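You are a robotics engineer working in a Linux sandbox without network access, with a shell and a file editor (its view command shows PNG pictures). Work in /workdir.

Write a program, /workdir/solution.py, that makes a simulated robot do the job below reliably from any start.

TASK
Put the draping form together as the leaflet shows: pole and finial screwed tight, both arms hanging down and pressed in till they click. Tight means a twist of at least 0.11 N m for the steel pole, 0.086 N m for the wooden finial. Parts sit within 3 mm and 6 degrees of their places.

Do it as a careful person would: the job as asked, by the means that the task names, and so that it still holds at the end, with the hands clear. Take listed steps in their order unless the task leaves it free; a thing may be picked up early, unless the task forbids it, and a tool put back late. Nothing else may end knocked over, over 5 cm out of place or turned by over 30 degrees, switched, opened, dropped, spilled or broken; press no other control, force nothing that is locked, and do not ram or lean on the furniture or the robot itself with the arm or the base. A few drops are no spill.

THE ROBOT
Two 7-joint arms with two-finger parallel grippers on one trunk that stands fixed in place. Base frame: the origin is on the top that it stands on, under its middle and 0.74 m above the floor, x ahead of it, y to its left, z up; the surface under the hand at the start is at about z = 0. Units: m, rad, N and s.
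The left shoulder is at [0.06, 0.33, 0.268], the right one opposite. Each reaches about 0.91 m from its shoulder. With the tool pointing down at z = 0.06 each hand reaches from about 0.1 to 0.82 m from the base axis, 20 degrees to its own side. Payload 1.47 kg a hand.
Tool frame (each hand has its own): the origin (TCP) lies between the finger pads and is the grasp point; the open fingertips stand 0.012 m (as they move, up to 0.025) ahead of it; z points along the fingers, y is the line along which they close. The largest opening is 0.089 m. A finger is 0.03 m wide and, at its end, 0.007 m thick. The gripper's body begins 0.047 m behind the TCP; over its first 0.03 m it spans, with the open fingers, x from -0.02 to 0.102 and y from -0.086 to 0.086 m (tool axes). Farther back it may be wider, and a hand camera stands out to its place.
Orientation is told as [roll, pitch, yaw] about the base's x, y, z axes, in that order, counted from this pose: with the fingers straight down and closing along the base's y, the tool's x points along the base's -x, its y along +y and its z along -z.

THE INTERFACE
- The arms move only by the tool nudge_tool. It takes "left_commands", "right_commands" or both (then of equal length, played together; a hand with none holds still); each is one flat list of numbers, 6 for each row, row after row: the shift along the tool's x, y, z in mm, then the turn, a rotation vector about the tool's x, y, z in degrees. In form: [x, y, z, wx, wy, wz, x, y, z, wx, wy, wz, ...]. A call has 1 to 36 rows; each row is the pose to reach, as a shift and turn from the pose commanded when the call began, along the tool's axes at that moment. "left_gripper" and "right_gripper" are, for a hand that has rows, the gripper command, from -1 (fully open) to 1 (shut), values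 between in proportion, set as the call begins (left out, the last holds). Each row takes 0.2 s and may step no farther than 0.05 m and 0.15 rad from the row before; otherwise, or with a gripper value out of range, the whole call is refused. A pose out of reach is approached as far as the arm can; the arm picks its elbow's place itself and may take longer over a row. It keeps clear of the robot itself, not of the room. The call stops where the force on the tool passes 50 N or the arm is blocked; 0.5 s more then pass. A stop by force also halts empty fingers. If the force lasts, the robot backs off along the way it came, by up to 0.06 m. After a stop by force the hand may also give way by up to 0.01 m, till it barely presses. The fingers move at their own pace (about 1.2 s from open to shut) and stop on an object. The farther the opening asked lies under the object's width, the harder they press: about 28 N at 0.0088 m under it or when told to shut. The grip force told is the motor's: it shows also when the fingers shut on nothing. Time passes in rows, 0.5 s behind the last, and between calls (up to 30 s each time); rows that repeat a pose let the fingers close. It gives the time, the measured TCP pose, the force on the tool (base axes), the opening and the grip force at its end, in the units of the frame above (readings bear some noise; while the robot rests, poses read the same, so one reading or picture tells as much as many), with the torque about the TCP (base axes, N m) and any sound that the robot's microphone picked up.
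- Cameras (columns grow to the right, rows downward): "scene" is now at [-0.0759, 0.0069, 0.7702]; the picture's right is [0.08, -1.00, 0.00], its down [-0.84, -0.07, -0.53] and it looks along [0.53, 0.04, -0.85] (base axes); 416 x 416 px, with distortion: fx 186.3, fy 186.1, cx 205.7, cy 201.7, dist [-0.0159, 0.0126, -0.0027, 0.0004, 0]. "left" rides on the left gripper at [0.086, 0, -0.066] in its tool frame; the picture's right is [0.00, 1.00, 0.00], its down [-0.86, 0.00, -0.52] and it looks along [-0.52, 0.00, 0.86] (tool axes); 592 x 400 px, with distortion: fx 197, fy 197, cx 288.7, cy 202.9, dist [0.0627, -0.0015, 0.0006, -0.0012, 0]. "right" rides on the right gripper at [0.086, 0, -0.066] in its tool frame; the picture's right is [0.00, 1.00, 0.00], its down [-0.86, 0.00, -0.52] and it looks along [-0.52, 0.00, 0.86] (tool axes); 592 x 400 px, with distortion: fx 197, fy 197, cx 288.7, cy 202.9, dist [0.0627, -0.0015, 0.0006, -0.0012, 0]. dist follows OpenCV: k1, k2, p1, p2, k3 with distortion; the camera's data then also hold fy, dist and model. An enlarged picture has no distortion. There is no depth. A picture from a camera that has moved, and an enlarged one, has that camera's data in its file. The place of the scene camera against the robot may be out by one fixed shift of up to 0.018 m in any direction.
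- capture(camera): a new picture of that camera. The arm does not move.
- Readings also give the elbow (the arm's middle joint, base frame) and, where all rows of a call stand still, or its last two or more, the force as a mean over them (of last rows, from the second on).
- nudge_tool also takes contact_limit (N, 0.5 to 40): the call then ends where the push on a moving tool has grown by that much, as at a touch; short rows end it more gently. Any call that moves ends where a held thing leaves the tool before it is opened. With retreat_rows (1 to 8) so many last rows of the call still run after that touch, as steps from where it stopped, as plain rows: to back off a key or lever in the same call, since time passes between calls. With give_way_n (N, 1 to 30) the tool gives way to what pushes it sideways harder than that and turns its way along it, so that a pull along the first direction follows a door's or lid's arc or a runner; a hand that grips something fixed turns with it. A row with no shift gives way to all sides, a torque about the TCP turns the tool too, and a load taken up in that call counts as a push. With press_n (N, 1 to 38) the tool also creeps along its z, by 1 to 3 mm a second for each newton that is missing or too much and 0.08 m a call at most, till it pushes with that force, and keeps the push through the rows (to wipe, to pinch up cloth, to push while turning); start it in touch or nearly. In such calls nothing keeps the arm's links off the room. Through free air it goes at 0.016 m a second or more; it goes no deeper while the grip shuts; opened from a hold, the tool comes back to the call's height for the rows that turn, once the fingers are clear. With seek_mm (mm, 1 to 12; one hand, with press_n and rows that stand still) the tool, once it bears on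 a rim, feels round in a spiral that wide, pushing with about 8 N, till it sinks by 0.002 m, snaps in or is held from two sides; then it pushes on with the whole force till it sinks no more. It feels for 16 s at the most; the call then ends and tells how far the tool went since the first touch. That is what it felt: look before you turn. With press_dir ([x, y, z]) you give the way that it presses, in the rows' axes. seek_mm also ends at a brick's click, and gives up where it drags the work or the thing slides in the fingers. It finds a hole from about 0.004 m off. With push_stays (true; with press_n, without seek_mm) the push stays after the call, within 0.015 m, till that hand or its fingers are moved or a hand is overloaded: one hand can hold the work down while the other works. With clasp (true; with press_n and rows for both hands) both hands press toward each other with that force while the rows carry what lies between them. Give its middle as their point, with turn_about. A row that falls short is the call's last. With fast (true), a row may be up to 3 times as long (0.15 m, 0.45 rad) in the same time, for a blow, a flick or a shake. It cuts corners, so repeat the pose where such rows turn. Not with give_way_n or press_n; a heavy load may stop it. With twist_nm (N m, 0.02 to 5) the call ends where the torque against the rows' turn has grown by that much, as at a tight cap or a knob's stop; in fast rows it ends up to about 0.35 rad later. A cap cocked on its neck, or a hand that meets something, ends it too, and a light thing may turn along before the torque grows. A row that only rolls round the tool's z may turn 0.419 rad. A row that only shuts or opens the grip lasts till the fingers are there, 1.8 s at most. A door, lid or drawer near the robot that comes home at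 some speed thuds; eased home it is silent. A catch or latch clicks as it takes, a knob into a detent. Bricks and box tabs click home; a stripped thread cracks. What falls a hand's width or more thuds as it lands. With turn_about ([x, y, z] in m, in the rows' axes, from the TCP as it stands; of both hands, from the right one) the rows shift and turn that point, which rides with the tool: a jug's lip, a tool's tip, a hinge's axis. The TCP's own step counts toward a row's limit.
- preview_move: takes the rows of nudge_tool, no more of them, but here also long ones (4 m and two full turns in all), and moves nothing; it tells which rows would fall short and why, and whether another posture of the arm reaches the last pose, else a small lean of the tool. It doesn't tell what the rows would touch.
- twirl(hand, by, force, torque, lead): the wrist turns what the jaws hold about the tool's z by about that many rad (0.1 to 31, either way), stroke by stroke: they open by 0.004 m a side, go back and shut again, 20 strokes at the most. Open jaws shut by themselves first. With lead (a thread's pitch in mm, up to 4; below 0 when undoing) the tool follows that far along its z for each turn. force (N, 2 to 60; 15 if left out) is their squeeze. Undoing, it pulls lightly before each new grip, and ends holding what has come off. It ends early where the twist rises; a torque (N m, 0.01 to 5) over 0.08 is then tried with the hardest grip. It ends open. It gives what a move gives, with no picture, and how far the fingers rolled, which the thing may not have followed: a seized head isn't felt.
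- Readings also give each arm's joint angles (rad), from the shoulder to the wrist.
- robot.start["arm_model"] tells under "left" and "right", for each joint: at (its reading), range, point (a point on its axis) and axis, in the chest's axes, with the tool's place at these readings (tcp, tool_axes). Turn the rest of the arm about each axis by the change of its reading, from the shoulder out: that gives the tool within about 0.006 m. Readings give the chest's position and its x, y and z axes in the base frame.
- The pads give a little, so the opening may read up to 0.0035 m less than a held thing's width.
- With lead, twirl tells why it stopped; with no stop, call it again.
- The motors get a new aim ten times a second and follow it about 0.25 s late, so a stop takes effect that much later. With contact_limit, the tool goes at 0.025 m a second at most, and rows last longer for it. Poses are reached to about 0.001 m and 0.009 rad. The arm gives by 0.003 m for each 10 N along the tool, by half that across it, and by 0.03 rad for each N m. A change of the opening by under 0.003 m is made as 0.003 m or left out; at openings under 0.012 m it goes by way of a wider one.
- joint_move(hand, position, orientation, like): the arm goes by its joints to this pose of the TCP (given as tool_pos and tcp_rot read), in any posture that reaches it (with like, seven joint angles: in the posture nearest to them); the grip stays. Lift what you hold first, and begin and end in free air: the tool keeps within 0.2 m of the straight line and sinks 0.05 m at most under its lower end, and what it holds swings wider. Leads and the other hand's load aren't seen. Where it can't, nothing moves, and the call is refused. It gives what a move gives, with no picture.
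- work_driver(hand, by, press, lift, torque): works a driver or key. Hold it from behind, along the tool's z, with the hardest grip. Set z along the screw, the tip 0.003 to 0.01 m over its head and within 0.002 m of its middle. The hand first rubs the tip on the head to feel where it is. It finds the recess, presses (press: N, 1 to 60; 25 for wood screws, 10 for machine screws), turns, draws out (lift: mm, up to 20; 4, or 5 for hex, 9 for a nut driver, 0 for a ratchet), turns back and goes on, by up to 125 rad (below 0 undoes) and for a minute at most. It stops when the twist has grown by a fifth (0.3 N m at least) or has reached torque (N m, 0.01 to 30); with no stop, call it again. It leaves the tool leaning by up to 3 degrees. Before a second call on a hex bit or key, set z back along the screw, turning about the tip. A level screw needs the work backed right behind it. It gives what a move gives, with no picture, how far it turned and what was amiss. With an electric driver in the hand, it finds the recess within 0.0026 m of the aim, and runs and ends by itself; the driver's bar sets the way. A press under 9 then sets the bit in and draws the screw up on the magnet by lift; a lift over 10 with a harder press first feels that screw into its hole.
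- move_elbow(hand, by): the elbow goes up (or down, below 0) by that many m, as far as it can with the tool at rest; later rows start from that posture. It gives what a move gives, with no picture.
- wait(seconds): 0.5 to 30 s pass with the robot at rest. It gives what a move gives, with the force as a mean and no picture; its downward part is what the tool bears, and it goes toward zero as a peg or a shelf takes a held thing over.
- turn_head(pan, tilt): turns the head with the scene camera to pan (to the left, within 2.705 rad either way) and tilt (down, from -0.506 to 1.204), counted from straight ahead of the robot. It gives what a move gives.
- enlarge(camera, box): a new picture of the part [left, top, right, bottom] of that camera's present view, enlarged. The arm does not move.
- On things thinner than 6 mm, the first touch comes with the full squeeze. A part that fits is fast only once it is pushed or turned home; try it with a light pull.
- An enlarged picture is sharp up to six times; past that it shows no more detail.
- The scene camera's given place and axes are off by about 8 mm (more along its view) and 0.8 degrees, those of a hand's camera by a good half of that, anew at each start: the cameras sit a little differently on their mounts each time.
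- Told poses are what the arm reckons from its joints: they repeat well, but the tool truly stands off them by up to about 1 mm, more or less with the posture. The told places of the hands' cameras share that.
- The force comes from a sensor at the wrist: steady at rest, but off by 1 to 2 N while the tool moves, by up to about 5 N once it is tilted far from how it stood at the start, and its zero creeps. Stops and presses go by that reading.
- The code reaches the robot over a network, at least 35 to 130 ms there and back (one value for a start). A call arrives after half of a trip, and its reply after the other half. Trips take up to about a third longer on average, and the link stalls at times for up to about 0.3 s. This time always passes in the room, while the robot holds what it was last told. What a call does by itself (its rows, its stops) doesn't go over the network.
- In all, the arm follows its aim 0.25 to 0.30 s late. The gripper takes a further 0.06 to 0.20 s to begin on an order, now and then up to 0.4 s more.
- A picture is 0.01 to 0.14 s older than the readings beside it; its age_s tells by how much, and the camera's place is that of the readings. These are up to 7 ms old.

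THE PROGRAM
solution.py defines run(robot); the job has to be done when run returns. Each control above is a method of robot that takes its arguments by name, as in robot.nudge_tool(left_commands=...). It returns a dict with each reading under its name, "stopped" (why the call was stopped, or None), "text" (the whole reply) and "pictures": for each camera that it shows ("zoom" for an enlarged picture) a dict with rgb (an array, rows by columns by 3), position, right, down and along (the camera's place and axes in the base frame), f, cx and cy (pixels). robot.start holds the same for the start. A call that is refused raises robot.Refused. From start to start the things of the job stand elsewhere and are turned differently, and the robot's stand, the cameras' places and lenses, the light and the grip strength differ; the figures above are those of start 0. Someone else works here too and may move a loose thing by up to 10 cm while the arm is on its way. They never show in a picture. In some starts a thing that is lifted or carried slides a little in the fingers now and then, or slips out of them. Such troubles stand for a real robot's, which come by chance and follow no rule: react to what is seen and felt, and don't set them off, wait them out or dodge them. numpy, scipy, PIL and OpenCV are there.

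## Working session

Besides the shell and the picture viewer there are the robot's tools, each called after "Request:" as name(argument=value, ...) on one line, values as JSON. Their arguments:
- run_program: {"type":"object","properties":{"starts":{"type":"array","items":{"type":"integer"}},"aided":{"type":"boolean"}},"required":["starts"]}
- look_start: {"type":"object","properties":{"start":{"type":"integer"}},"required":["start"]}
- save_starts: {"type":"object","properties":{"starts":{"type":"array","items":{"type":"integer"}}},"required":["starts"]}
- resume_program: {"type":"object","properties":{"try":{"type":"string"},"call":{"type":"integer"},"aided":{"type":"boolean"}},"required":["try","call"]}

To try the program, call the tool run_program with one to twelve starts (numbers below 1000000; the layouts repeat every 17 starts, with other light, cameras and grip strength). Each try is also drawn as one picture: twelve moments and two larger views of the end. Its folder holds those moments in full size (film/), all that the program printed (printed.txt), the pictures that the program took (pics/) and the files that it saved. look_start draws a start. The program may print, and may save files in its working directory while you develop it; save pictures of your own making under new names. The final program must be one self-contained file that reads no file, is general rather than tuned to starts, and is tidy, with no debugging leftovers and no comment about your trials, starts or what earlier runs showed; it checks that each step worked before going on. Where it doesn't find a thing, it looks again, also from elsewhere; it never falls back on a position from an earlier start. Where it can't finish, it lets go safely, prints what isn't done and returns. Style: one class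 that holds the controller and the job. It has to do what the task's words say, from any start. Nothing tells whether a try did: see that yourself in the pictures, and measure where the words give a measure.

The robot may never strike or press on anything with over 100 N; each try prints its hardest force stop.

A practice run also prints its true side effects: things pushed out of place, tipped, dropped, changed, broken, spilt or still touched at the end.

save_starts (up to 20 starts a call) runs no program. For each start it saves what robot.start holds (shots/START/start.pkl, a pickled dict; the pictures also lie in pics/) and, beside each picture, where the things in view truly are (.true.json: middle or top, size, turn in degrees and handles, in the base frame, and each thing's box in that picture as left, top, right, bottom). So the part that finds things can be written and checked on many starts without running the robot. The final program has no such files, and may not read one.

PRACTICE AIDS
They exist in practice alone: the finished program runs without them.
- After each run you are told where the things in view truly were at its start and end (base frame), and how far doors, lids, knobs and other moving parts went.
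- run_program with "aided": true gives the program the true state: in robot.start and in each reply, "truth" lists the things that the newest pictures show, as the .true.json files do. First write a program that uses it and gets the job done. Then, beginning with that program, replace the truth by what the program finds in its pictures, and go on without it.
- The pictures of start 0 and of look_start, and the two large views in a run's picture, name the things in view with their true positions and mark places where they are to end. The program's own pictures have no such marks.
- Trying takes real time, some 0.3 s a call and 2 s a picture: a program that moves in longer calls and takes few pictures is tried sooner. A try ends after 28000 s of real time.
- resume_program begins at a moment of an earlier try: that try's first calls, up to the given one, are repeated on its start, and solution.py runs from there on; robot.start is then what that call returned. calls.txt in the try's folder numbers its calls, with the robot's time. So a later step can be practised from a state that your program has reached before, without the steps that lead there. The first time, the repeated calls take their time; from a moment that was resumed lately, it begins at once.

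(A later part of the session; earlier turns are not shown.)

```bash
cd /workdir; ls; wc -l src/*.py; cat dev/final.py; cat dev/build.py; cat dev/e8.py; cat dev/devbase.py
```

```text
dev
pics
runs
shots
solution.py
src
start0
   121 src/00_head.py
    38 src/05_shapes.py
   169 src/07_parts.py
    37 src/10_class.py
   450 src/20_robot.py
   329 src/30_vision.py
   341 src/35_finding.py
   436 src/40_handling.py
   341 src/60_job.py
   280 src/70_arms.py
    98 src/80_run.py
  2640 total
import glob,re
s=''.join(open(f).read() for f in sorted(glob.glob('/workdir/src/*.py')))
s=s.replace('''    def note(self, *words):
        pass

''','')
s=''.join(l for l in s.splitlines(True) if not re.match(r'\s*self\.(note\(|mark\(|stage =)',l))
s=s.replace('def work(self, first=0):','def work(self):').replace('in list(enumerate(steps))[first:]:','in enumerate(steps):')
s=re.sub(r'\n{4,}','\n\n\n',s)
s+='\n\ndef run(robot):\n    DrapingFormJob(robot).work()\n'
compile(s,'solution.py','exec')
open('/workdir/solution.py','w').write(s)
print(len(s.splitlines()),'lines',len(s),'chars')
import sys,glob,base64,zlib
parts=[open(f).read() for f in sorted(glob.glob('/workdir/src/*.py'))]
s=''.join(parts)
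open('/workdir/dev/job.py','w').write(s)
for f in sys.argv[1:]:
    s+='\n\n'+('STATE=%r\n'%base64.b64encode(zlib.compress(open(f,'rb').read())) if f.endswith('.pkl') else open(f).read())
open('/workdir/solution.py','w').write(s)
compile(s,'solution.py','exec')
def run(robot):
    j=Dev(robot); j.quiet=True
    try: j.work()
    except Exception: j.note(traceback.format_exc()); print(traceback.format_exc()[-900:]); j.mark('crash')
import pickle, time, base64, zlib, traceback
np.set_printoptions(precision=4, suppress=True, linewidth=160)
NAMES={'cast iron foot':'foot','ring pincushion':'ring','skirt cage':'cage','linen torso':'torso','neck plate':'plate','steel pole':'pole','wooden finial':'finial','padded arm':'arm','draping form leaflet':'leaflet','peg block':'block'}
LYING_ARM = frame((-.005, -.0764, .0237), (-.499, -.019, .866), (.867, 0, .499))
def bright(rgb): return np.ascontiguousarray((255*(rgb[:,:,::-1]/255.)**.7).astype(np.uint8))
def draw(j,view,guesses,label='',sc=1):
    im=bright(view.rgb)
    if sc!=1: im=cv2.resize(im,None,fx=sc,fy=sc,interpolation=cv2.INTER_CUBIC)
    P=[inverse(j.eye(view))@(view.tools[g.hand]@g.pose if g.hand else g.pose) for g in guesses]
    B=[place(p,g.skin.triangles) for p,g in zip(P,guesses)]
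    for k,(g,p) in enumerate(zip(guesses,P)):
        e,s,n=j.outline(view,g.skin,p,B[:k]+B[k+1:]+j.screens(view,[n for q in guesses for n in q.names]))
        E=g.skin.edges[e]; uv=j.pixels(view.lens,place(p,E[:,0]+s[:,None]*(E[:,1]-E[:,0])))
        for u in (uv+.5)*sc-.5: cv2.circle(im,tuple(np.rint(u*16).astype(int)),10,[(0,0,255),(0,255,0),(255,0,255)][k%3],-1,cv2.LINE_AA,4)
    cv2.putText(im,label,(3,14),0,.45,(0,255,255),1)
    return im
def fmt(x):
    if isinstance(x,np.ndarray): return '['+' '.join('%.4g'%v for v in np.round(x,4).ravel() if 1)+']' if np.abs(x).max()<1.0 else '['+' '.join('%.2f'%v for v in x.ravel())+']'
    if isinstance(x,(float,np.floating)): return '%.4g'%x
    return str(x)
class Dev(DrapingFormJob):
    calls=0; fits=0; saving=True; quiet=False
    def note(self,*w):
        if not w: return
        line='[%.0f #%d c%.0f] '%(self.now['time_s'],self.calls,time.process_time())+' '.join(fmt(x) for x in w)
        if self.saving: open('log.txt','a').write(line+'\n')
        if not self.quiet: print(line)
    def call(self,control,**a):
        r=super().call(control,**a); self.calls+=1
        if self.saving: open('replies.txt','a').write('#%d %s %s\n%s\n'%(self.calls,control,{k:v for k,v in a.items() if 'commands' not in k},r['text']))
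        return r
    def fit(self,views,guesses,*a,**k):
        super().fit(views,guesses,*a,**k)
        if self.saving and not self.searching:
            self.fits+=1
            for i,v in enumerate(views):
                cv2.imwrite('fit_%04d_%03d_%d.jpg'%(self.calls,self.fits,i),draw(self,v,guesses,'#%d '%self.calls+' '.join('%s %.2f'%(g.names[0],g.score) for g in guesses)))
    searching=False
    def best_fit(self,views,guesses,*a,**k):
        s,self.searching=self.searching,True
        try: g=super().best_fit(views,guesses,*a,**k)
        finally: self.searching=s
        if self.saving and not s:
            self.fits+=1; cv2.imwrite('fit_%04d_%03d_b.jpg'%(self.calls,self.fits),draw(self,views[0],[g],'#%d best %s %.2f'%(self.calls,g.names[0],g.score)))
        return g
    def record(self,v):
        if self.saving:
            w={k:x for k,x in vars(v).items() if k not in('rgb','tints','slopes')}; w['jpg']=cv2.imencode('.jpg',v.rgb,[cv2.IMWRITE_JPEG_QUALITY,96,cv2.IMWRITE_JPEG_SAMPLING_FACTOR,cv2.IMWRITE_JPEG_SAMPLING_FACTOR_444])[1]
            pickle.dump((w,{k:x for k,x in vars(self).items() if k in('things','mounts','held','now','form','table','walls','arms','lost')}),open('rec_%04d.pkl'%self.calls,'wb'))
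        return v
    def zoom(self,*a,**k): return self.record(super().zoom(*a,**k))
    def panorama(self,*a,**k): return self.record(super().panorama(*a,**k))
    def search(self,view,name,*a,**k):
        self.searching=True
        try: G=super().search(view,name,*a,**k)
        finally: self.searching=False
        if self.saving:
            self.fits+=1; cv2.imwrite('fit_%04d_%03d_s.jpg'%(self.calls,self.fits),draw(self,view,G[:1],'#%d search %s '%(self.calls,name)+' '.join('%.2f'%g.merit for g in G[:4])))
        return G
    def confirmed(self,view,name):
        self.searching=True
        try: return super().confirmed(view,name)
        finally: self.searching=False
    def mark(self,tag):
        self.note('MARK',tag)
        if self.saving: pickle.dump({k:v for k,v in vars(self).items() if k not in('robot','overviews','until')},open('state_%s.pkl'%tag,'wb'))
        if tag==self.until: raise StopIteration
    until=None
    def part(self,first,last=None):
        self.quiet=True; self.until='step%s'%last
        try: self.work(first)
        except StopIteration: print('reached',self.until)
        except Exception: self.note(traceback.format_exc()); print(traceback.format_exc()[-900:])
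    @classmethod
    def restore(cls,robot,blob):
        j=cls.__new__(cls); j.dropped=set(); j.girths=dict(left=.005,right=.005); vars(j).update(pickle.loads(zlib.decompress(base64.b64decode(blob)))); j.robot=robot; j.overviews={}
        j.now.update({k:v for k,v in robot.start.items() if k!='pictures'}); return j
    def load_truth(self):
        k=0
        for t in self.now['truth']:
            n=NAMES[t['name']]
            if n=='arm': k+=1; n='arm %d'%k
            z=t['foot_top_z'][0] if n=='pole' else t['centre'][2] if n=='finial' else 0
            self.things[n]=shift(t['centre'][0],t['centre'][1],z)@turn(Z*t['yaw']*DEG)@(LYING_ARM if n[:3]=='arm' else np.eye(4))
        L=self.things['leaflet']
        self.walls=[box((-2,.13,0),(2,1,2),L),box((.9,-2,0),(2,2,2),L)]
    def from_truth(self,name):
        self.capture('scene')
        t=[t for t in self.now['truth'] if NAMES[t['name']]==name][0]
        self.things[name]=shift(t['centre'][0],t['centre'][1],0)@turn(Z*t['yaw']*DEG)
        if name=='finial':
            c=np.array(t['centre']); h='left' if c[1]>self.things['foot'][1,3] else 'right'; self.park(OTHER[h])
            vs=[self.look_at(h,c,.035,self.lookouts(c,[.2],[60*DEG,75*DEG],AROUND),[name])]; G=[]; s=self.saving; self.saving=False
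            for a in AROUND[::2]:
                T=self.resting(name,turn(Z*a)@turn(Y*t['tilt']*DEG),c); G.append(self.guess(name,T,(4,4,.5,3,3,15),pivot=shift(c))); self.fit(vs,G[-1:],(30,20,14,8,4,2.5))
            self.saving=s; g=max(G,key=lambda g:g.score); self.note('finial',g.score,g.pose[:3,2]); self.things[name]=g.pose
    cap=14
    def persist(self,label,step,attempts=14): return super().persist(label,step,self.cap)
```

```bash
cd /workdir; python3 dev/final.py; sed -n 1,560p solution.py
```

```text
2589 lines 148938 chars
"""Puts the draping form together: pole, pincushion, cage, torso, neck plate, finial and both arms."""
from types import SimpleNamespace

import cv2
import numpy as np
from scipy import ndimage
from scipy.spatial.transform import Rotation

HANDS = ('left', 'right')
OTHER = {'left': 'right', 'right': 'left'}
X, Y, Z = np.eye(3)
DEG = np.pi / 180
MM = 1e-3
FULL_OPENING = 0.089
PLAY = 0.012


# Poses are 4 x 4 matrices; lengths are in metres and angles in radians.

def unit(vector):
    vector = np.asarray(vector, float)
    return vector / np.maximum(np.linalg.norm(vector, axis=-1, keepdims=True), 1e-12)


def shift(*offset):
    pose = np.eye(4)
    pose[:3, 3] = offset[0] if len(offset) == 1 else offset
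    return pose


def turn(rotation_vector):
    pose = np.eye(4)
    pose[:3, :3] = Rotation.from_rotvec(np.array(rotation_vector, float)).as_matrix()
    return pose


def frame(origin, z_axis, y_hint):
    """The pose with this origin and z axis whose y axis lies nearest to the hint."""
    pose = shift(origin)
    pose[:3, 2] = unit(z_axis)
    pose[:3, 0] = unit(np.cross(y_hint, pose[:3, 2]))
    pose[:3, 1] = np.cross(pose[:3, 2], pose[:3, 0])
    return pose


def inverse(pose):
    return np.linalg.inv(pose)


def place(pose, points):
    return np.asarray(points, float) @ pose[:3, :3].T + pose[:3, 3]


def rotation_vector(pose):
    return Rotation.from_matrix(pose[..., :3, :3]).as_rotvec()


def heading(angle):
    return np.array([np.cos(angle), np.sin(angle), 0.0])


def bearing(vector):
    return float(np.arctan2(vector[1], vector[0]))


def roll_pitch_yaw(pose):
    yaw = bearing(pose[:3, 0])
    rest = turn(-Z * yaw) @ pose
    return [bearing((rest[1, 1], -rest[1, 2])), bearing((rest[0, 0], -rest[2, 0])), yaw]


def angle_between(first, second):
    return float(np.arccos(np.clip(unit(first) @ unit(second), -1, 1)))


def blend(first, second, share):
    """The pose that share of the straight way from the first pose to the second."""
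    step = inverse(first) @ second
    return first @ shift(step[:3, 3] * share) @ turn(rotation_vector(step) * share)


def cylinder(low, high, radius, pose=np.eye(4)):
    """A solid for collision checks: its pose, half sizes and the rounding of its upright edges."""
    return pose @ shift(0, 0, (low + high) / 2), (0, 0, (high - low) / 2), radius


def box(low, high, pose=np.eye(4)):
    low, high = np.array(low, float), np.array(high, float)
    return pose @ shift((low + high) / 2), tuple((high - low) / 2), 0


def fingertip_reach(opening):
    """How far the fingertips stand ahead of the TCP; they swing forward as they close."""
    return 0.012 + 0.055 * (np.sqrt(1 - ((opening / 2 - 0.009) / 0.055) ** 2) - 0.764)


FINGERS_DOWN = np.diag([-1.0, 1.0, -1.0, 1.0])
HAND_CAMERA = frame((0.086, 0, -0.066), (-0.5183, 0, 0.8552), (-0.8552, 0, -0.5183))

# The right arm as balls (link, x, y, z, radius), stretched upward and counted from its shoulder.
ARM_BALLS = np.array([
    (0, 0, 0, -.24, .064), (0, 0, 0, -.16, .052), (1, 0, 0, -.08, .052), (1, 0, 0, 0, .06), (1, 0, .05, 0, .055),
    (2, 0, .097, 0, .058), (2, 0, .097, .06, .052), (2, 0, .095, .125, .056), (2, 0, .05, .135, .048),
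    (2, 0, 0, .15, .052), (3, .005, 0, .22, .05), (3, .0525, 0, .293, .058), (4, .0525, -.075, .293, .056),
    (4, .015, -.08, .345, .05), (4, -.025, -.07, .39, .053), (4, -.025, 0, .41, .052), (5, -.025, 0, .47, .048),
    (5, -.025, -.005, .525, .048), (5, -.025, -.05, .575, .041), (5, -.025, -.06, .6355, .042),
    (6, -.025, 0, .6355, .047), (6, -.065, 0, .655, .05), (6, -.101, 0, .635, .047), (6, -.101, 0, .69, .045)])

# The gripper's body, camera and fittings as balls (x, y, z, radius) in the tool frame.
HAND_BALLS = np.array(
    [(0, y, -.067, .027) for y in (-.028, 0, .028)] + [(0, y, -.098, .033) for y in (-.022, .022)]
    + [(0, y, -.132, .038) for y in (-.014, .014)] + [(0, y, -.165, .04) for y in (-.012, .012)]
    + [(.091, 0, -.08, .019), (.07, 0, -.096, .011), (.05, 0, -.11, .012)]
    + [(-.044, y, z, .015) for y in (-.008, .008) for z in (-.088, -.107)])

# The post that carries the head.
POST = [cylinder(0, .09, .055), box((-.16, -.036, .08), (.062, .036, .11)),
        box((-.018, -.018, 0), (.018, .018, .66), shift(0, 0, .1) @ turn(-Y * 13.5 * DEG)),
        box((-.22, -.08, .68), (-.04, .08, .86))]


def loft(rings, crease=30 * DEG):
    """A skin over closed rings of points: its triangles, and its edges with the normals on either side."""
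    rings = np.asarray(rings, float)
    after = np.roll(rings, -1, axis=1)
    normals = unit(np.cross(after[1:] - rings[:-1], rings[1:] - after[:-1]))
    triangles = np.concatenate([np.stack([rings[:-1], after[:-1], after[1:]], 2),
                                np.stack([rings[:-1], after[1:], rings[1:]], 2)]).reshape(-1, 3, 3)
    edges = np.concatenate([np.stack([rings[1:-1], after[1:-1], normals[:-1], normals[1:]], 2),
                            np.stack([rings[:-1], rings[1:], np.roll(normals, 1, axis=1), normals], 2)]).reshape(-1, 4, 3)
    return SimpleNamespace(triangles=triangles, edges=edges,
                           sharp=(edges[:, 2] * edges[:, 3]).sum(axis=1) < np.cos(crease))


def lathe(profile, pose=np.eye(4), sides=32, crease=30 * DEG):
    """A turned shape from (radius, height) pairs in mm, listed from the bottom outward and up."""
    angles = np.arange(sides) * 2 * np.pi / sides
    return loft([place(pose, np.c_[radius * np.cos(angles), radius * np.sin(angles), np.full(sides, height)] * MM)
                 for radius, height in profile], crease)


def slab(low, high, pose=np.eye(4)):
    """A box between two corners given in mm."""
    corners = np.array([(low[0], low[1]), (high[0], low[1]), (high[0], high[1]), (low[0], high[1])], float)
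    middle = np.tile(corners.mean(axis=0), (4, 1))
    return loft([place(pose, np.c_[ring, np.full(4, height)] * MM)
                 for ring, height in ((middle, low[2]), (corners, low[2]), (corners, high[2]), (middle, high[2]))])


def joined(*skins):
    return SimpleNamespace(**{field: np.concatenate([getattr(skin, field) for skin in skins])
                              for field in ('triangles', 'edges', 'sharp')})

def moved(skin, pose):
    edges = np.concatenate([place(pose, skin.edges[:, :2]), skin.edges[:, 2:] @ pose[:3, :3].T], axis=1)
    return SimpleNamespace(triangles=place(pose, skin.triangles), edges=edges, sharp=skin.sharp)


def rod(start, end, radius):
    start, end = np.array(start, float), np.array(end, float)
    length = np.linalg.norm(end - start)
    return lathe([(radius, 0), (radius, length)], frame(start * MM, end - start, (.3, 1, 0)), sides=6, crease=np.pi)


def hoop(radius, height, across, upward, sides=32):
    angles = np.arange(10) * np.pi / 4
    return lathe(np.c_[radius + across * np.cos(angles), height + upward * np.sin(angles)], sides=sides, crease=np.pi)


def torso_body():
    """The torso's skin: oval sections with the bust on the side of -y."""
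    angles = np.arange(36) * np.pi / 18
    rings = []
    for z, width, depth in (
            (0, 0, 0), (0, 55.8, 39.4), (20, 57.7, 40.7), (40, 54.2, 37.9), (60, 48.1, 33.3), (85, 39.8, 27.1),
            (100, 40.1, 27.8), (120, 44.5, 31), (131, 46.9, 32.6), (142, 48.8, 34.2), (153, 50.2, 34.9),
            (165, 51.7, 32.9), (185, 52.3, 26.4), (200, 50.8, 21.5), (209, 39, 18.6), (215, 24.6, 18.4),
            (221, 18, 17.9), (230, 17.3, 17.3), (245.3, 17, 17), (245.3, 0, 0)):
        x, y = width * np.cos(angles), depth * np.sin(angles)
        bust = 12.6 * np.exp(-((np.abs(x) - 20.2) / 14.75) ** 2 - ((z - 142.7) / 17.55) ** 2)
        rings.append(np.c_[x, y - bust * (y < 0), np.full(len(x), z)] * MM)
    return loft(rings, 50 * DEG)


def circle_of_balls(count, distance, height, radius):
    return [(*(distance * heading(2 * np.pi * index / count) + height * Z), radius) for index in range(count)]


def part(skins, solids, balls=(), colour='steel', grain=3, rests=(np.eye(4),), period=360):
    """A thing: its looks, its solids for keeping clear of it, and balls round it for when it is carried.

    The grain is how finely it is searched for, in mm. It can come to rest in the attitudes of rests, and
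    upright it looks the same again after a turn by the period, in degrees."""
    skin = joined(*skins)
    points = np.unique(skin.triangles.reshape(-1, 3).round(4), axis=0)
    first, second, third = skin.triangles.transpose(1, 0, 2)
    areas = np.linalg.norm(np.cross(second - first, third - first), axis=1)
    random = np.random.default_rng(0)
    chosen = skin.triangles[random.choice(len(areas), 48, p=areas / areas.sum())]
    middle = (points.min(axis=0) + points.max(axis=0)) / 2
    return SimpleNamespace(
        skin=skin, solids=solids, balls=balls, colour=colour, grain=grain * MM, rests=rests, period=period * DEG,
        points=points, middle=middle, radius=np.linalg.norm(points - middle, axis=1).max(),
        samples=np.einsum('nk,nka->na', random.dirichlet((1, 1, 1), 48), chosen))


def tipped(*angles):
    return [turn(Y * angle * DEG) for angle in angles]


# Colours as the logarithms of red over green, blue over green and green, less those of the table; and their spreads.
COLOURS = {
    'table': ((0, 0, -.1), (.055, .035, .45)), 'linen': ((.21, -.28, .1), (.11, .06, .45)),
    'paper': ((.21, -.14, .35), (.055, .04, .3)), 'wood': ((.47, -.36, -.55), (.12, .14, .55)),
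    'brass': ((.44, -1.15, -.1), (.14, .28, .7)), 'velvet': ((1.05, 0, -.85), (.25, .13, .5)),
    'iron': ((.15, -.1, -1), (.07, .06, .4)), 'steel': ((.1, -.06, -.4), (.1, .07, .7))}

TABLE_SIZE = np.array([1.4, 0.85])
LEAN = shift(0, -.0965, .007) @ turn(-X * 30 * DEG)
SOCKETS = [turn(Z * side) @ frame((.064, 0, .186), -X, Y) for side in (0, np.pi)]
LIMB = shift(0, 0, -.0129) @ turn(Y * 86.8 * DEG)
PARTS = {
    'foot': part(
        [lathe([(0, 0), (69.5, 0), (69.5, 6.5), (46.3, 13.6), (20.6, 18.4), (18.3, 22.2), (15.1, 29.7), (0, 29.7)],
               sides=48, crease=50 * DEG), lathe([(4, 29.7), (4, 39), (3, 42.5), (0, 42.5)], sides=16, crease=50 * DEG)],
        [cylinder(0, .012, .07), cylinder(0, .018, .05), cylinder(0, .043, .02)], colour='iron', grain=5, period=0),
    'pole': part(
        [lathe([(0, 0), (12.4, 0), (12.4, 15), (7.5, 15), (7.5, 124.5), (5, 124.5), (5, 202.8), (3.5, 205.3), (0, 205.3)],
               sides=24, crease=50 * DEG)],
        [cylinder(0, .015, .0125), cylinder(0, .125, .0075), cylinder(0, .206, .005)],
        [(0, 0, .01, .014)] + [(0, 0, z, .009) for z in np.arange(.035, .2, .02)], rests=tipped(0, 92.3), period=0),
    'ring': part(
        [lathe([(9, 7), (9, 0), (27.1, 0), (27.1, 7), (9, 7)]), hoop(18.1, 13.4, 9.4, 10.9)],
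        [cylinder(0, .024, .0275)], circle_of_balls(8, .016, .012, .013), 'velvet', rests=tipped(0, 180), period=0),
    'cage': part(
        [lathe([(5.6, 70), (5.6, 62.2), (12.1, 62.2), (12.1, 78), (6.8, 78), (5.6, 76.8), (5.6, 70)], sides=24, crease=40 * DEG),
         hoop(46.6, 57.5, 2, 2), hoop(56.8, 1.9, 2, 2)]
        + [rod(inner * heading(angle) + high * Z, outer * heading(angle) + low * Z, 1.9)
           for angle in np.arange(6) * np.pi / 3 for inner, high, outer, low in ((11, 66.2, 46.6, 57.5), (46.6, 57.5, 56.8, 1.9))],
        [cylinder(0, .03, .059), cylinder(0, .062, .053), cylinder(0, .078, .0125)],
        circle_of_balls(10, .041, .014, .02) + circle_of_balls(8, .033, .046, .02), period=60),
    'plate': part(
        [lathe([(3.5, 4), (3.5, 0), (18.6, 0), (16.5, 8.3), (15.8, 9), (4.1, 9), (3.5, 8.4), (3.5, 4)], crease=35 * DEG)],
        [cylinder(0, .009, .0187)], circle_of_balls(6, .012, .005, .008), 'brass', 2, tipped(0, 180), 0),
    'finial': part(
        [lathe([(3.4, 8), (3.4, 1), (4.1, 0), (9, 0), (9.6, .6), (7, 10.1), (12, 16), (13.55, 23.1), (11.6, 31.1),
                (7, 35.5), (3.85, 38.6), (2, 41.3), (0, 41.8)], crease=42 * DEG)],
        [cylinder(0, .042, .007), cylinder(0, .01, .0096), cylinder(.014, .034, .0136)],
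        [(0, 0, .006, .011), (0, 0, .025, .017)], 'wood', 2, tipped(0, 80, 133), 0),
    'torso': part(
        [torso_body(), lathe([(2.9, 245.3), (2.9, 260.5), (1.6, 262), (0, 262)], sides=12, crease=60 * DEG)]
        + [lathe([(0, 8), (4.25, 8), (4.25, 1), (5, 0), (13.6, 0), (14.2, 2), (16.5, 8), (16.5, 22)], socket) for socket in SOCKETS],
        [(shift(0, 0, .03), (.017, 0, .03), .041), (shift(0, 0, .09), (.014, 0, .03), .033),
         (shift(0, -.005, .145), (.014, 0, .027), .041), (shift(0, 0, .191), (.042, 0, .02), .028),
         cylinder(.2, .246, .0185), cylinder(.24, .262, .003)],
        [(x, 0, z, radius) for side in (-1, 1) for x, z, radius in (
            (side * .02, .04, .042), (side * .012, .09, .033), (side * .015, .14, .045), (side * .04, .187, .03))]
        + [(0, 0, .232, .023)] + [(1.7 * x, y, z, r) for x, y, z, r in circle_of_balls(8, .024, .014, .018)],
        'linen', 6, [turn(X * angle * DEG) for angle in (0, -92.5, 88.4)]),
    'arm': part(
        [lathe([(0, -169), (6.85, -169), (9.6, -130), (10.75, -105), (10.5, -85), (12.05, -45), (13.2, -15), (13.4, 2),
                (12.8, 5.5), (11.5, 9), (7.9, 13.2), (4.3, 15.2), (0, 15.9)], LIMB, sides=24, crease=50 * DEG),
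         lathe([(10.8, -4.1), (10.8, 0), (4, 0), (4, 7.7), (2.8, 9.1), (0, 9.1)], sides=20, crease=50 * DEG)],
        [cylinder(-.085, .016, .0133, LIMB), cylinder(-.169, -.085, .011, LIMB), cylinder(-.004, .009, .006)],
        [(*place(LIMB, (0, 0, z)), .014) for z in np.linspace(-.16, .003, 9)] + [(0, 0, .003, .008)], 'linen', 5,
        [turn(Y * -2.1 * DEG) @ turn(X * roll * DEG) @ turn(Y * 3.2 * DEG) for roll in (-30, 30)]),
    'block': part([slab((-60, -35, 0), (60, 35, 16))], [box((-.06, -.035, 0), (.06, .035, .0145)),
                                                       box((-.04, -.01, 0), (.045, .01, .03))], colour='wood', grain=4, period=180),
    'leaflet': part([slab((-210, 0, 0), (210, 4, 297), LEAN), slab((-210, -90, 0), (210, 96, 3))],
                    [box((-.215, -.008, -.01), (.215, .02, .3), LEAN), box((-.215, -.02, 0), (.215, .1, .13))],
                    colour='paper', grain=14),
    'outline': SimpleNamespace(solids=[cylinder(0, .39, .072), cylinder(0, .47, .02)]),
}
THINGS = ('foot', 'leaflet', 'torso', 'block', 'pole', 'cage', 'ring', 'finial', 'plate', 'arm 1', 'arm 2')
ORDER = ('pole', 'ring', 'cage', 'torso', 'plate', 'finial', 'arm 1', 'arm 2')
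TOP_HEAVY = ('pole', 'torso')
VANTAGES = (('scene', None), ('left', (.2, .08, 0)), ('left', (.25, .32, 0)), ('left', (.45, .1, 0)),
            ('right', (.2, -.15, 0)), ('right', (.45, -.25, 0)))

# Where a part that lies on its side is held to tip it up: height along its axis, width, and depth behind the fingertips.
TIPPING = {'finial': (.023, .027, .006), 'pole': (.08, .015, .005), 'ring': (.012, .054, .008), 'plate': (.004, .036, .005),
           'torso': (.245, .037, .01)}


AROUND = np.arange(24) * np.pi / 12


def grip(height, width, depth, tilt=0, aside=0, turns=AROUND, penalty=0, at=np.eye(4), moves=()):
< truncated 7 characters >Ways to hold a thing, from all the sides in turns, at a point that lies depth behind the fingertips.

    The hand leans by tilt, camera up if that is positive; aside moves the point along the pads to their lower edge.
    Moves are changes of pose that the hand has to be able to make from there."""
    tool = shift(0, 0, height) @ FINGERS_DOWN @ turn(Y * tilt * DEG) @ shift(
        aside * np.sign(tilt), 0, depth - fingertip_reach(width))
    return SimpleNamespace(tools=np.array([at @ turn(Z * angle) @ tool for angle in turns]), width=width, penalty=penalty,
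                           moves=moves)


GRIPS = {
    'pole': [grip(.2053, .010, .038)],
    'collar': [grip(.0105, .025, .005, tilt, .009) for tilt in (-42, -52, 60, 72)],
    'ring': [grip(.012, .054, .006, -41, .006), grip(.012, .054, .006, 61, .004)],
    'cage': [grip(.0735, .024, .0045, tilt, .008, AROUND[::4]) for tilt in (35, -35, 50)],
    'torso': [grip(.2453, .034, .022)] + [grip(.235, .034, .010, tilt, .004, penalty=1) for tilt in (30, -30)],
    'plate': [grip(.009, .036, .0075)] + [grip(.0045, .036, .001, tilt, .011, penalty=8) for tilt in (25, -25, 40, -40)],
    'finial': [grip(.023, .027, .015)],
    'stop': [grip(.187, 0, 0, side * tilt, -.015 * (tilt < 90), [np.pi * (side < 0)], at=turn(Z * angle) @ shift(.049, 0, 0))
             for tilt in (50, 70, 90) for side in (1, -1) for angle in AROUND if abs(np.sin(angle)) > 0.7],
    'neck': [grip(.2453 - abs(tilt) * 6e-5, .037, .011, tilt, turns=np.array([-90, 90]) * DEG + skew * DEG, penalty=abs(skew) / 15)
             for tilt in (0, 30, -30, 55, -55, 80, -80) for skew in (0, 15, -15, 30, -30)],
    'shoulder': [grip(-.003, .026, .007, side * tilt, -.005 * np.cos(tilt * DEG), [np.pi * (side < 0)], (90 - tilt) / 20,
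                      at=frame((0, 0, -.0129), X, Y)) for tilt in (90, 70, 50) for side in (1, -1)],
    'limb': [grip(0, .023, .008, turns=[0], at=shift(place(LIMB, (0, 0, -.08))))],
}

# For a disc that lies upside down: how one hand picks it up, and how the other takes it over from the far side.
TURNOVERS = {'ring': (grip(.012, .054, .009, at=shift(0, 0, .024) @ turn(X * np.pi)), grip(.012, .054, .009, turns=[np.pi / 2])),
             'plate': (grip(.009, .036, .0075, at=shift(0, 0, .009) @ turn(X * np.pi)), grip(.009, .036, .0075, turns=[np.pi / 2]))}

POLE_SHOULDER = 0.1095
THREADS = {'pole': 0.0034, 'finial': 0.006}

# For each part of the stack: what it sits on and how high, and how far above its seat it meets that part's tip.
SEATS = {'pole': ('foot', .030, .0125), 'ring': ('pole', .015, .1903), 'cage': ('pole', .0623, .0808),
         'torso': ('pole', .1403, .065), 'plate': ('torso', .2453, .0167), 'finial': ('torso', .2543, .0077)}


class Setback(Exception):
    """A step did not work out as it should."""


class DrapingFormJob:
    """Sees, plans and moves both arms to put the draping form together."""

    def __init__(self, robot):
        self.robot = robot
        self.now = {key: value for key, value in robot.start.items() if key != 'pictures'}
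        self.random = np.random.default_rng(0)
        self.arms = {hand: self.read_arm(hand) for hand in HANDS}
        self.aims = {hand: self.tool(hand) for hand in HANDS}
        self.mounts = {camera: np.eye(4) for camera in (*HANDS, 'scene')}
        self.lenses = dict(robot.start['pictures'])
        self.things = {}
        self.form = ['foot']
        self.held = {hand: None for hand in HANDS}
        self.girths = {hand: 0.0 for hand in HANDS}
        self.table = np.eye(4)
        self.walls = []
        self.lost = set()
        self.dropped = set()
        self.overviews = {}
        self.hints = {hand: self.joints(hand) for hand in HANDS}
        self.pressing = None
        self.berths = {hand: (self.tool(hand), self.joints(hand)) for hand in HANDS}
        self.shunned = {hand: [] for hand in HANDS}

    @staticmethod
    def kind(name):
        return PARTS[name.split()[0]]

    # ---- Talking to the robot ----

    def call(self, control, **arguments):
        reply = getattr(self.robot, control)(**arguments)
        self.now.update({key: value for key, value in reply.items() if key != 'pictures'})
        for hand, load in self.held.items():
            if load is not None and self.opening(hand) < 0.6 * self.girths[hand]:
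                self.held[hand], self.aims[hand] = None, self.tool(hand)
                self.things[load[0]] = self.fallen(load[0], self.tool(hand) @ load[1])
                self.dropped.add(load[0])
                raise Setback(f'the {load[0]} slipped out of the fingers')
        return reply

    def tool(self, hand):
        rotation = np.eye(4)
        rotation[:3, :3] = Rotation.from_euler('xyz', self.now[hand + '_tcp_rot']).as_matrix()
        return shift(self.now[hand + '_tool_pos']) @ rotation @ FINGERS_DOWN

    def joints(self, hand):
        return np.array(self.now[hand + '_joint angles'], float)

    def opening(self, hand):
        return self.now[hand + '_grip_width']

    def force(self, hand):
        return np.array(self.now[hand + '_force'], float)

    def nudge(self, hand, rows, **options):
        """Plays rows, given as poses in the tool's present frame, and keeps track of where the arm is aimed."""
        numbers = [np.r_[row[:3, 3] / MM, rotation_vector(row) / DEG] for row in rows]
        reply = self.call('nudge_tool', **{hand + '_commands': np.ravel(numbers).tolist()}, **options)
        self.aim_at(hand, self.aims[hand] @ rows[-1])
        if reply['stopped'] or 'press_n' in options:
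            self.aims[hand][:3, 3] = self.tool(hand)[:3, 3]
        if reply['stopped'] and not options:
            raise Setback(f'the {hand} arm was stopped on its way')
        return reply

    def aim_at(self, hand, pose):
        error = inverse(pose) @ self.tool(hand)
        near = np.linalg.norm(error[:3, 3]) < 0.03 and np.linalg.norm(rotation_vector(error)) < 0.025
        self.aims[hand] = pose.copy() if near else self.tool(hand)
        if np.linalg.norm(error[:3, 3]) > 0.004:
            self.aims[hand][:3, 3] = self.tool(hand)[:3, 3]

    def glide(self, hand, goal, step=0.02, rest=0, **options):
        """Moves the tool straight to a pose; the reply tells whether something stopped it."""
        way = inverse(self.aims[hand]) @ goal
        count = int(np.ceil(max(np.linalg.norm(way[:3, 3]) / step, np.linalg.norm(rotation_vector(way)) / 0.1, 1)))
        rows = [blend(np.eye(4), way, min(index / count, 1)) for index in range(1, count + rest + 1)]
        while True:
            reply = self.nudge(hand, rows[:36], **options)
            if len(rows) <= 36 or reply['stopped']:
                return reply
            rows = [inverse(rows[35]) @ row for row in rows[36:]]

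    def slide(self, hand, offset, **options):
        """Shifts the tool by an offset in the base frame."""
        return self.glide(hand, shift(offset) @ self.aims[hand], **options)

    def slide_both(self, offsets):
        """Shifts both tools at once, each by a small offset in the base frame."""
        reply = self.call('nudge_tool', **{
            hand + '_commands': np.r_[offset @ self.aims[hand][:3, :3] / MM, 0, 0, 0].tolist() * 2
            for hand, offset in offsets.items()})
        for hand, offset in offsets.items():
            self.aims[hand] = shift(offset) @ self.aims[hand]
        return reply

    def rest(self, hand):
        return self.nudge(hand, [np.eye(4)] * 2)

    def steer(self, hand, point, target, slack=0.5 * MM):
        """Brings a point that rides with the tool onto a target, as nearly as the friction in the joints allows."""
        for share in (1, 0.8, 0.6):
            error = target - place(self.tool(hand), point)
            if np.linalg.norm(error) < slack:
                break
            self.slide(hand, share * error, step=0.01, rest=1)

    def set_opening(self, hand, width):
        command = float(np.clip(1 - 2 * width / FULL_OPENING, -1, 1))
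        return self.nudge(hand, [np.eye(4)], **{hand + '_gripper': command})

    # ---- Kinematics ----

    def read_arm(self, hand):
        """The arm's joints as twists about its stretched posture."""
        model = self.now['arm_model'][hand]
        chest = shift(self.now['chest position'])
        chest[:3, :3] = np.array(self.now['chest axes']).T
        tool = shift(model['tcp'])
        tool[:3, :3] = Rotation.from_matrix(np.array(model['tool_axes']).T).as_matrix()
        undo, points, axes, twists = chest, [], [], []
        for point, axis, angle in zip(model['point'], unit(model['axis']), model['at']):
            points.append(place(undo, point))
            axes.append(undo[:3, :3] @ axis)
            undo = undo @ shift(point) @ turn(-angle * axis) @ inverse(shift(point))
            twist = np.zeros((4, 4))
            twist[:3, :3] = np.cross(np.eye(3), axes[-1])
            twist[:3, 3] = np.cross(points[-1], axes[-1])
            twists.append(twist)
        mirror = np.array([1, 1 if hand == 'right' else -1, 1])
        limits = np.array(model['range'])
        limits[1, 0] = max(limits[1, 0], -1.3)
        return SimpleNamespace(points=np.array(points), axes=np.array(axes), twists=np.array(twists),
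                               tool=undo @ tool, limits=limits,
                               balls=points[0] + ARM_BALLS[:, 1:4] * mirror)

    def links(self, hand, postures):
        """For each posture, how each link has moved from the stretched one; the last entry is the tool's pose."""
        arm = self.arms[hand]
        poses = np.empty((len(postures), 9, 4, 4))
        poses[:, 0] = np.eye(4)
        for joint, twist in enumerate(arm.twists):
            angle = postures[:, joint, None, None]
            poses[:, joint + 1] = poses[:, joint] @ (
                np.eye(4) + np.sin(angle) * twist + (1 - np.cos(angle)) * (twist @ twist))
        poses[:, 8] = poses[:, 7] @ arm.tool
        return poses

    def solve(self, hand, goals, postures, rounds):
        """Moves each posture to its goal; gives the postures, which of them arrived and how freely they move."""
        arm = self.arms[hand]
        postures, busy = postures.copy(), np.arange(len(postures))
        freedom = np.zeros(len(postures))
        for _ in range(rounds):
            poses = self.links(hand, postures[busy])
            tool = poses[:, 8]
            error = np.c_[goals[busy, :3, 3] - tool[:, :3, 3],
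                          0.25 * rotation_vector(goals[busy, :3, :3] @ tool[:, :3, :3].transpose(0, 2, 1))]
            axes = np.einsum('njab,jb->nja', poses[:, :7, :3, :3], arm.axes)
            points = np.einsum('njab,jb->nja', poses[:, :7, :3, :3], arm.points) + poses[:, :7, :3, 3]
            jacobian = np.concatenate([np.cross(axes, tool[:, None, :3, 3] - points), 0.25 * axes], axis=2)
            square = jacobian.transpose(0, 2, 1) @ jacobian
            done = np.linalg.norm(error, axis=1) < 3e-4
            if done.any():
                freedom[busy[done]] = np.sqrt(np.maximum(np.linalg.eigvalsh(square[done])[:, 0], 1e-12))
            busy = busy[~done]
            if not len(busy):
                break
            step = (jacobian[~done] @ np.linalg.solve(square[~done] + 4e-4 * np.eye(6), error[~done, :, None]))[..., 0]
            step *= np.minimum(1, 0.5 / np.abs(step).max(axis=1, keepdims=True))
            postures[busy] = np.clip(postures[busy] + step, arm.limits[:, 0] + 0.2, arm.limits[:, 1] - 0.2)
        return postures, freedom > 0, freedom

    def seeds(self, hand, goals, count):
        """Starting postures for each goal: the present one, the last one planned, and random ones with the elbow up."""
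        arm = self.arms[hand]
        wrist = goals[:, :3, 3] - 0.25 * goals[:, :3, 2] - arm.points[0]
        seeds = self.random.uniform((-.9, -.8, -.9, .8, -2.8, -1.2, -2.8), (.9, .8, .9, 2.6, 2.8, 2.6, 2.8),
                                    (len(goals), count, 7))
        seeds[:, :, 0] += np.arctan2(wrist[:, 1], wrist[:, 0])[:, None] * arm.axes[0, 2]
        seeds[:, 0], seeds[:, 1] = self.joints(hand), self.hints[hand]
        return seeds

    # ---- Keeping clear ----

    def hand_balls(self, opening, load=None):
        """Balls round the gripper in the tool frame, and which of them are meant to touch the work."""
        half, tip = opening / 2, fingertip_reach(opening)
        body = [ball for side in (-1, 1) for ball in (
            (0, side * (half + .009), tip - .05, .015), (0, side * (half * .5 + .022), -.046, .016),
            (0, side * (half * .72 + .044), -.05 - half * .3, .012))]
        fingers = [(x, side * (half + y), tip - z, radius) for side in (-1, 1) for x in (-.008, .008)
                   for y, z, radius in ((.004, .007, .007), (.007, .019, .009), (.007, .033, .009))]
        if load is not None:
            name, grip = load
            balls = np.array(self.kind(name).balls, float)
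            fingers += np.c_[place(grip, balls[:, :3]), balls[:, 3]].tolist()
        balls = np.vstack([HAND_BALLS, body, fingers])
        return balls, np.arange(len(balls)) >= len(balls) - len(fingers)

    def arm_balls(self, hand, postures, hand_balls):
        """Centres and radii of all balls of an arm, and the link of each."""
        link = np.r_[ARM_BALLS[:, 0].astype(int), np.full(len(hand_balls), 8)]
        poses = self.links(hand, postures)[:, link]
        local = np.vstack([self.arms[hand].balls, hand_balls[:, :3]])
        centres = np.einsum('nsab,sb->nsa', poses[..., :3, :3], local) + poses[..., :3, 3]
        return centres, np.r_[ARM_BALLS[:, 4], hand_balls[:, 3]], link

    def standing_balls(self, hand, posture=None, balls=None):
        """Centres and radii of an arm's balls, with its load, as it stands now or in the given posture."""
        posture = self.joints(hand) if posture is None else posture
        balls = self.hand_balls(self.opening(hand), self.held[hand])[0] if balls is None else balls
        centres, radii, _ = self.arm_balls(hand, posture[None], balls)
        return centres[0], radii

    def scenery(self, things=None):
        """All solids as arrays, the table last, with the name of the thing that each belongs to."""
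        solids = [('room', solid) for solid in POST + self.walls]
        if self.lost:
            height = max(self.kind(name).points[:, 2].max() for name in self.lost) + 0.016
            solids += [('unseen', box((.25, -.9, 0), (.9, .9, height))), ('unseen', box((.05, -.11, 0), (.9, .11, height)))]
        for name, pose in {**self.things, **(things or {})}.items():
            if pose is not None:
                solids += [(name, (pose @ local, half, rounding)) for local, half, rounding in self.kind(name).solids]
        solids.append(('table', box((-2, -2, -1), (2, 2, 0))))
        return SimpleNamespace(names=np.array([name for name, _ in solids]),
                               inward=np.array([inverse(solid[0])[:3] for _, solid in solids], np.float32),
```

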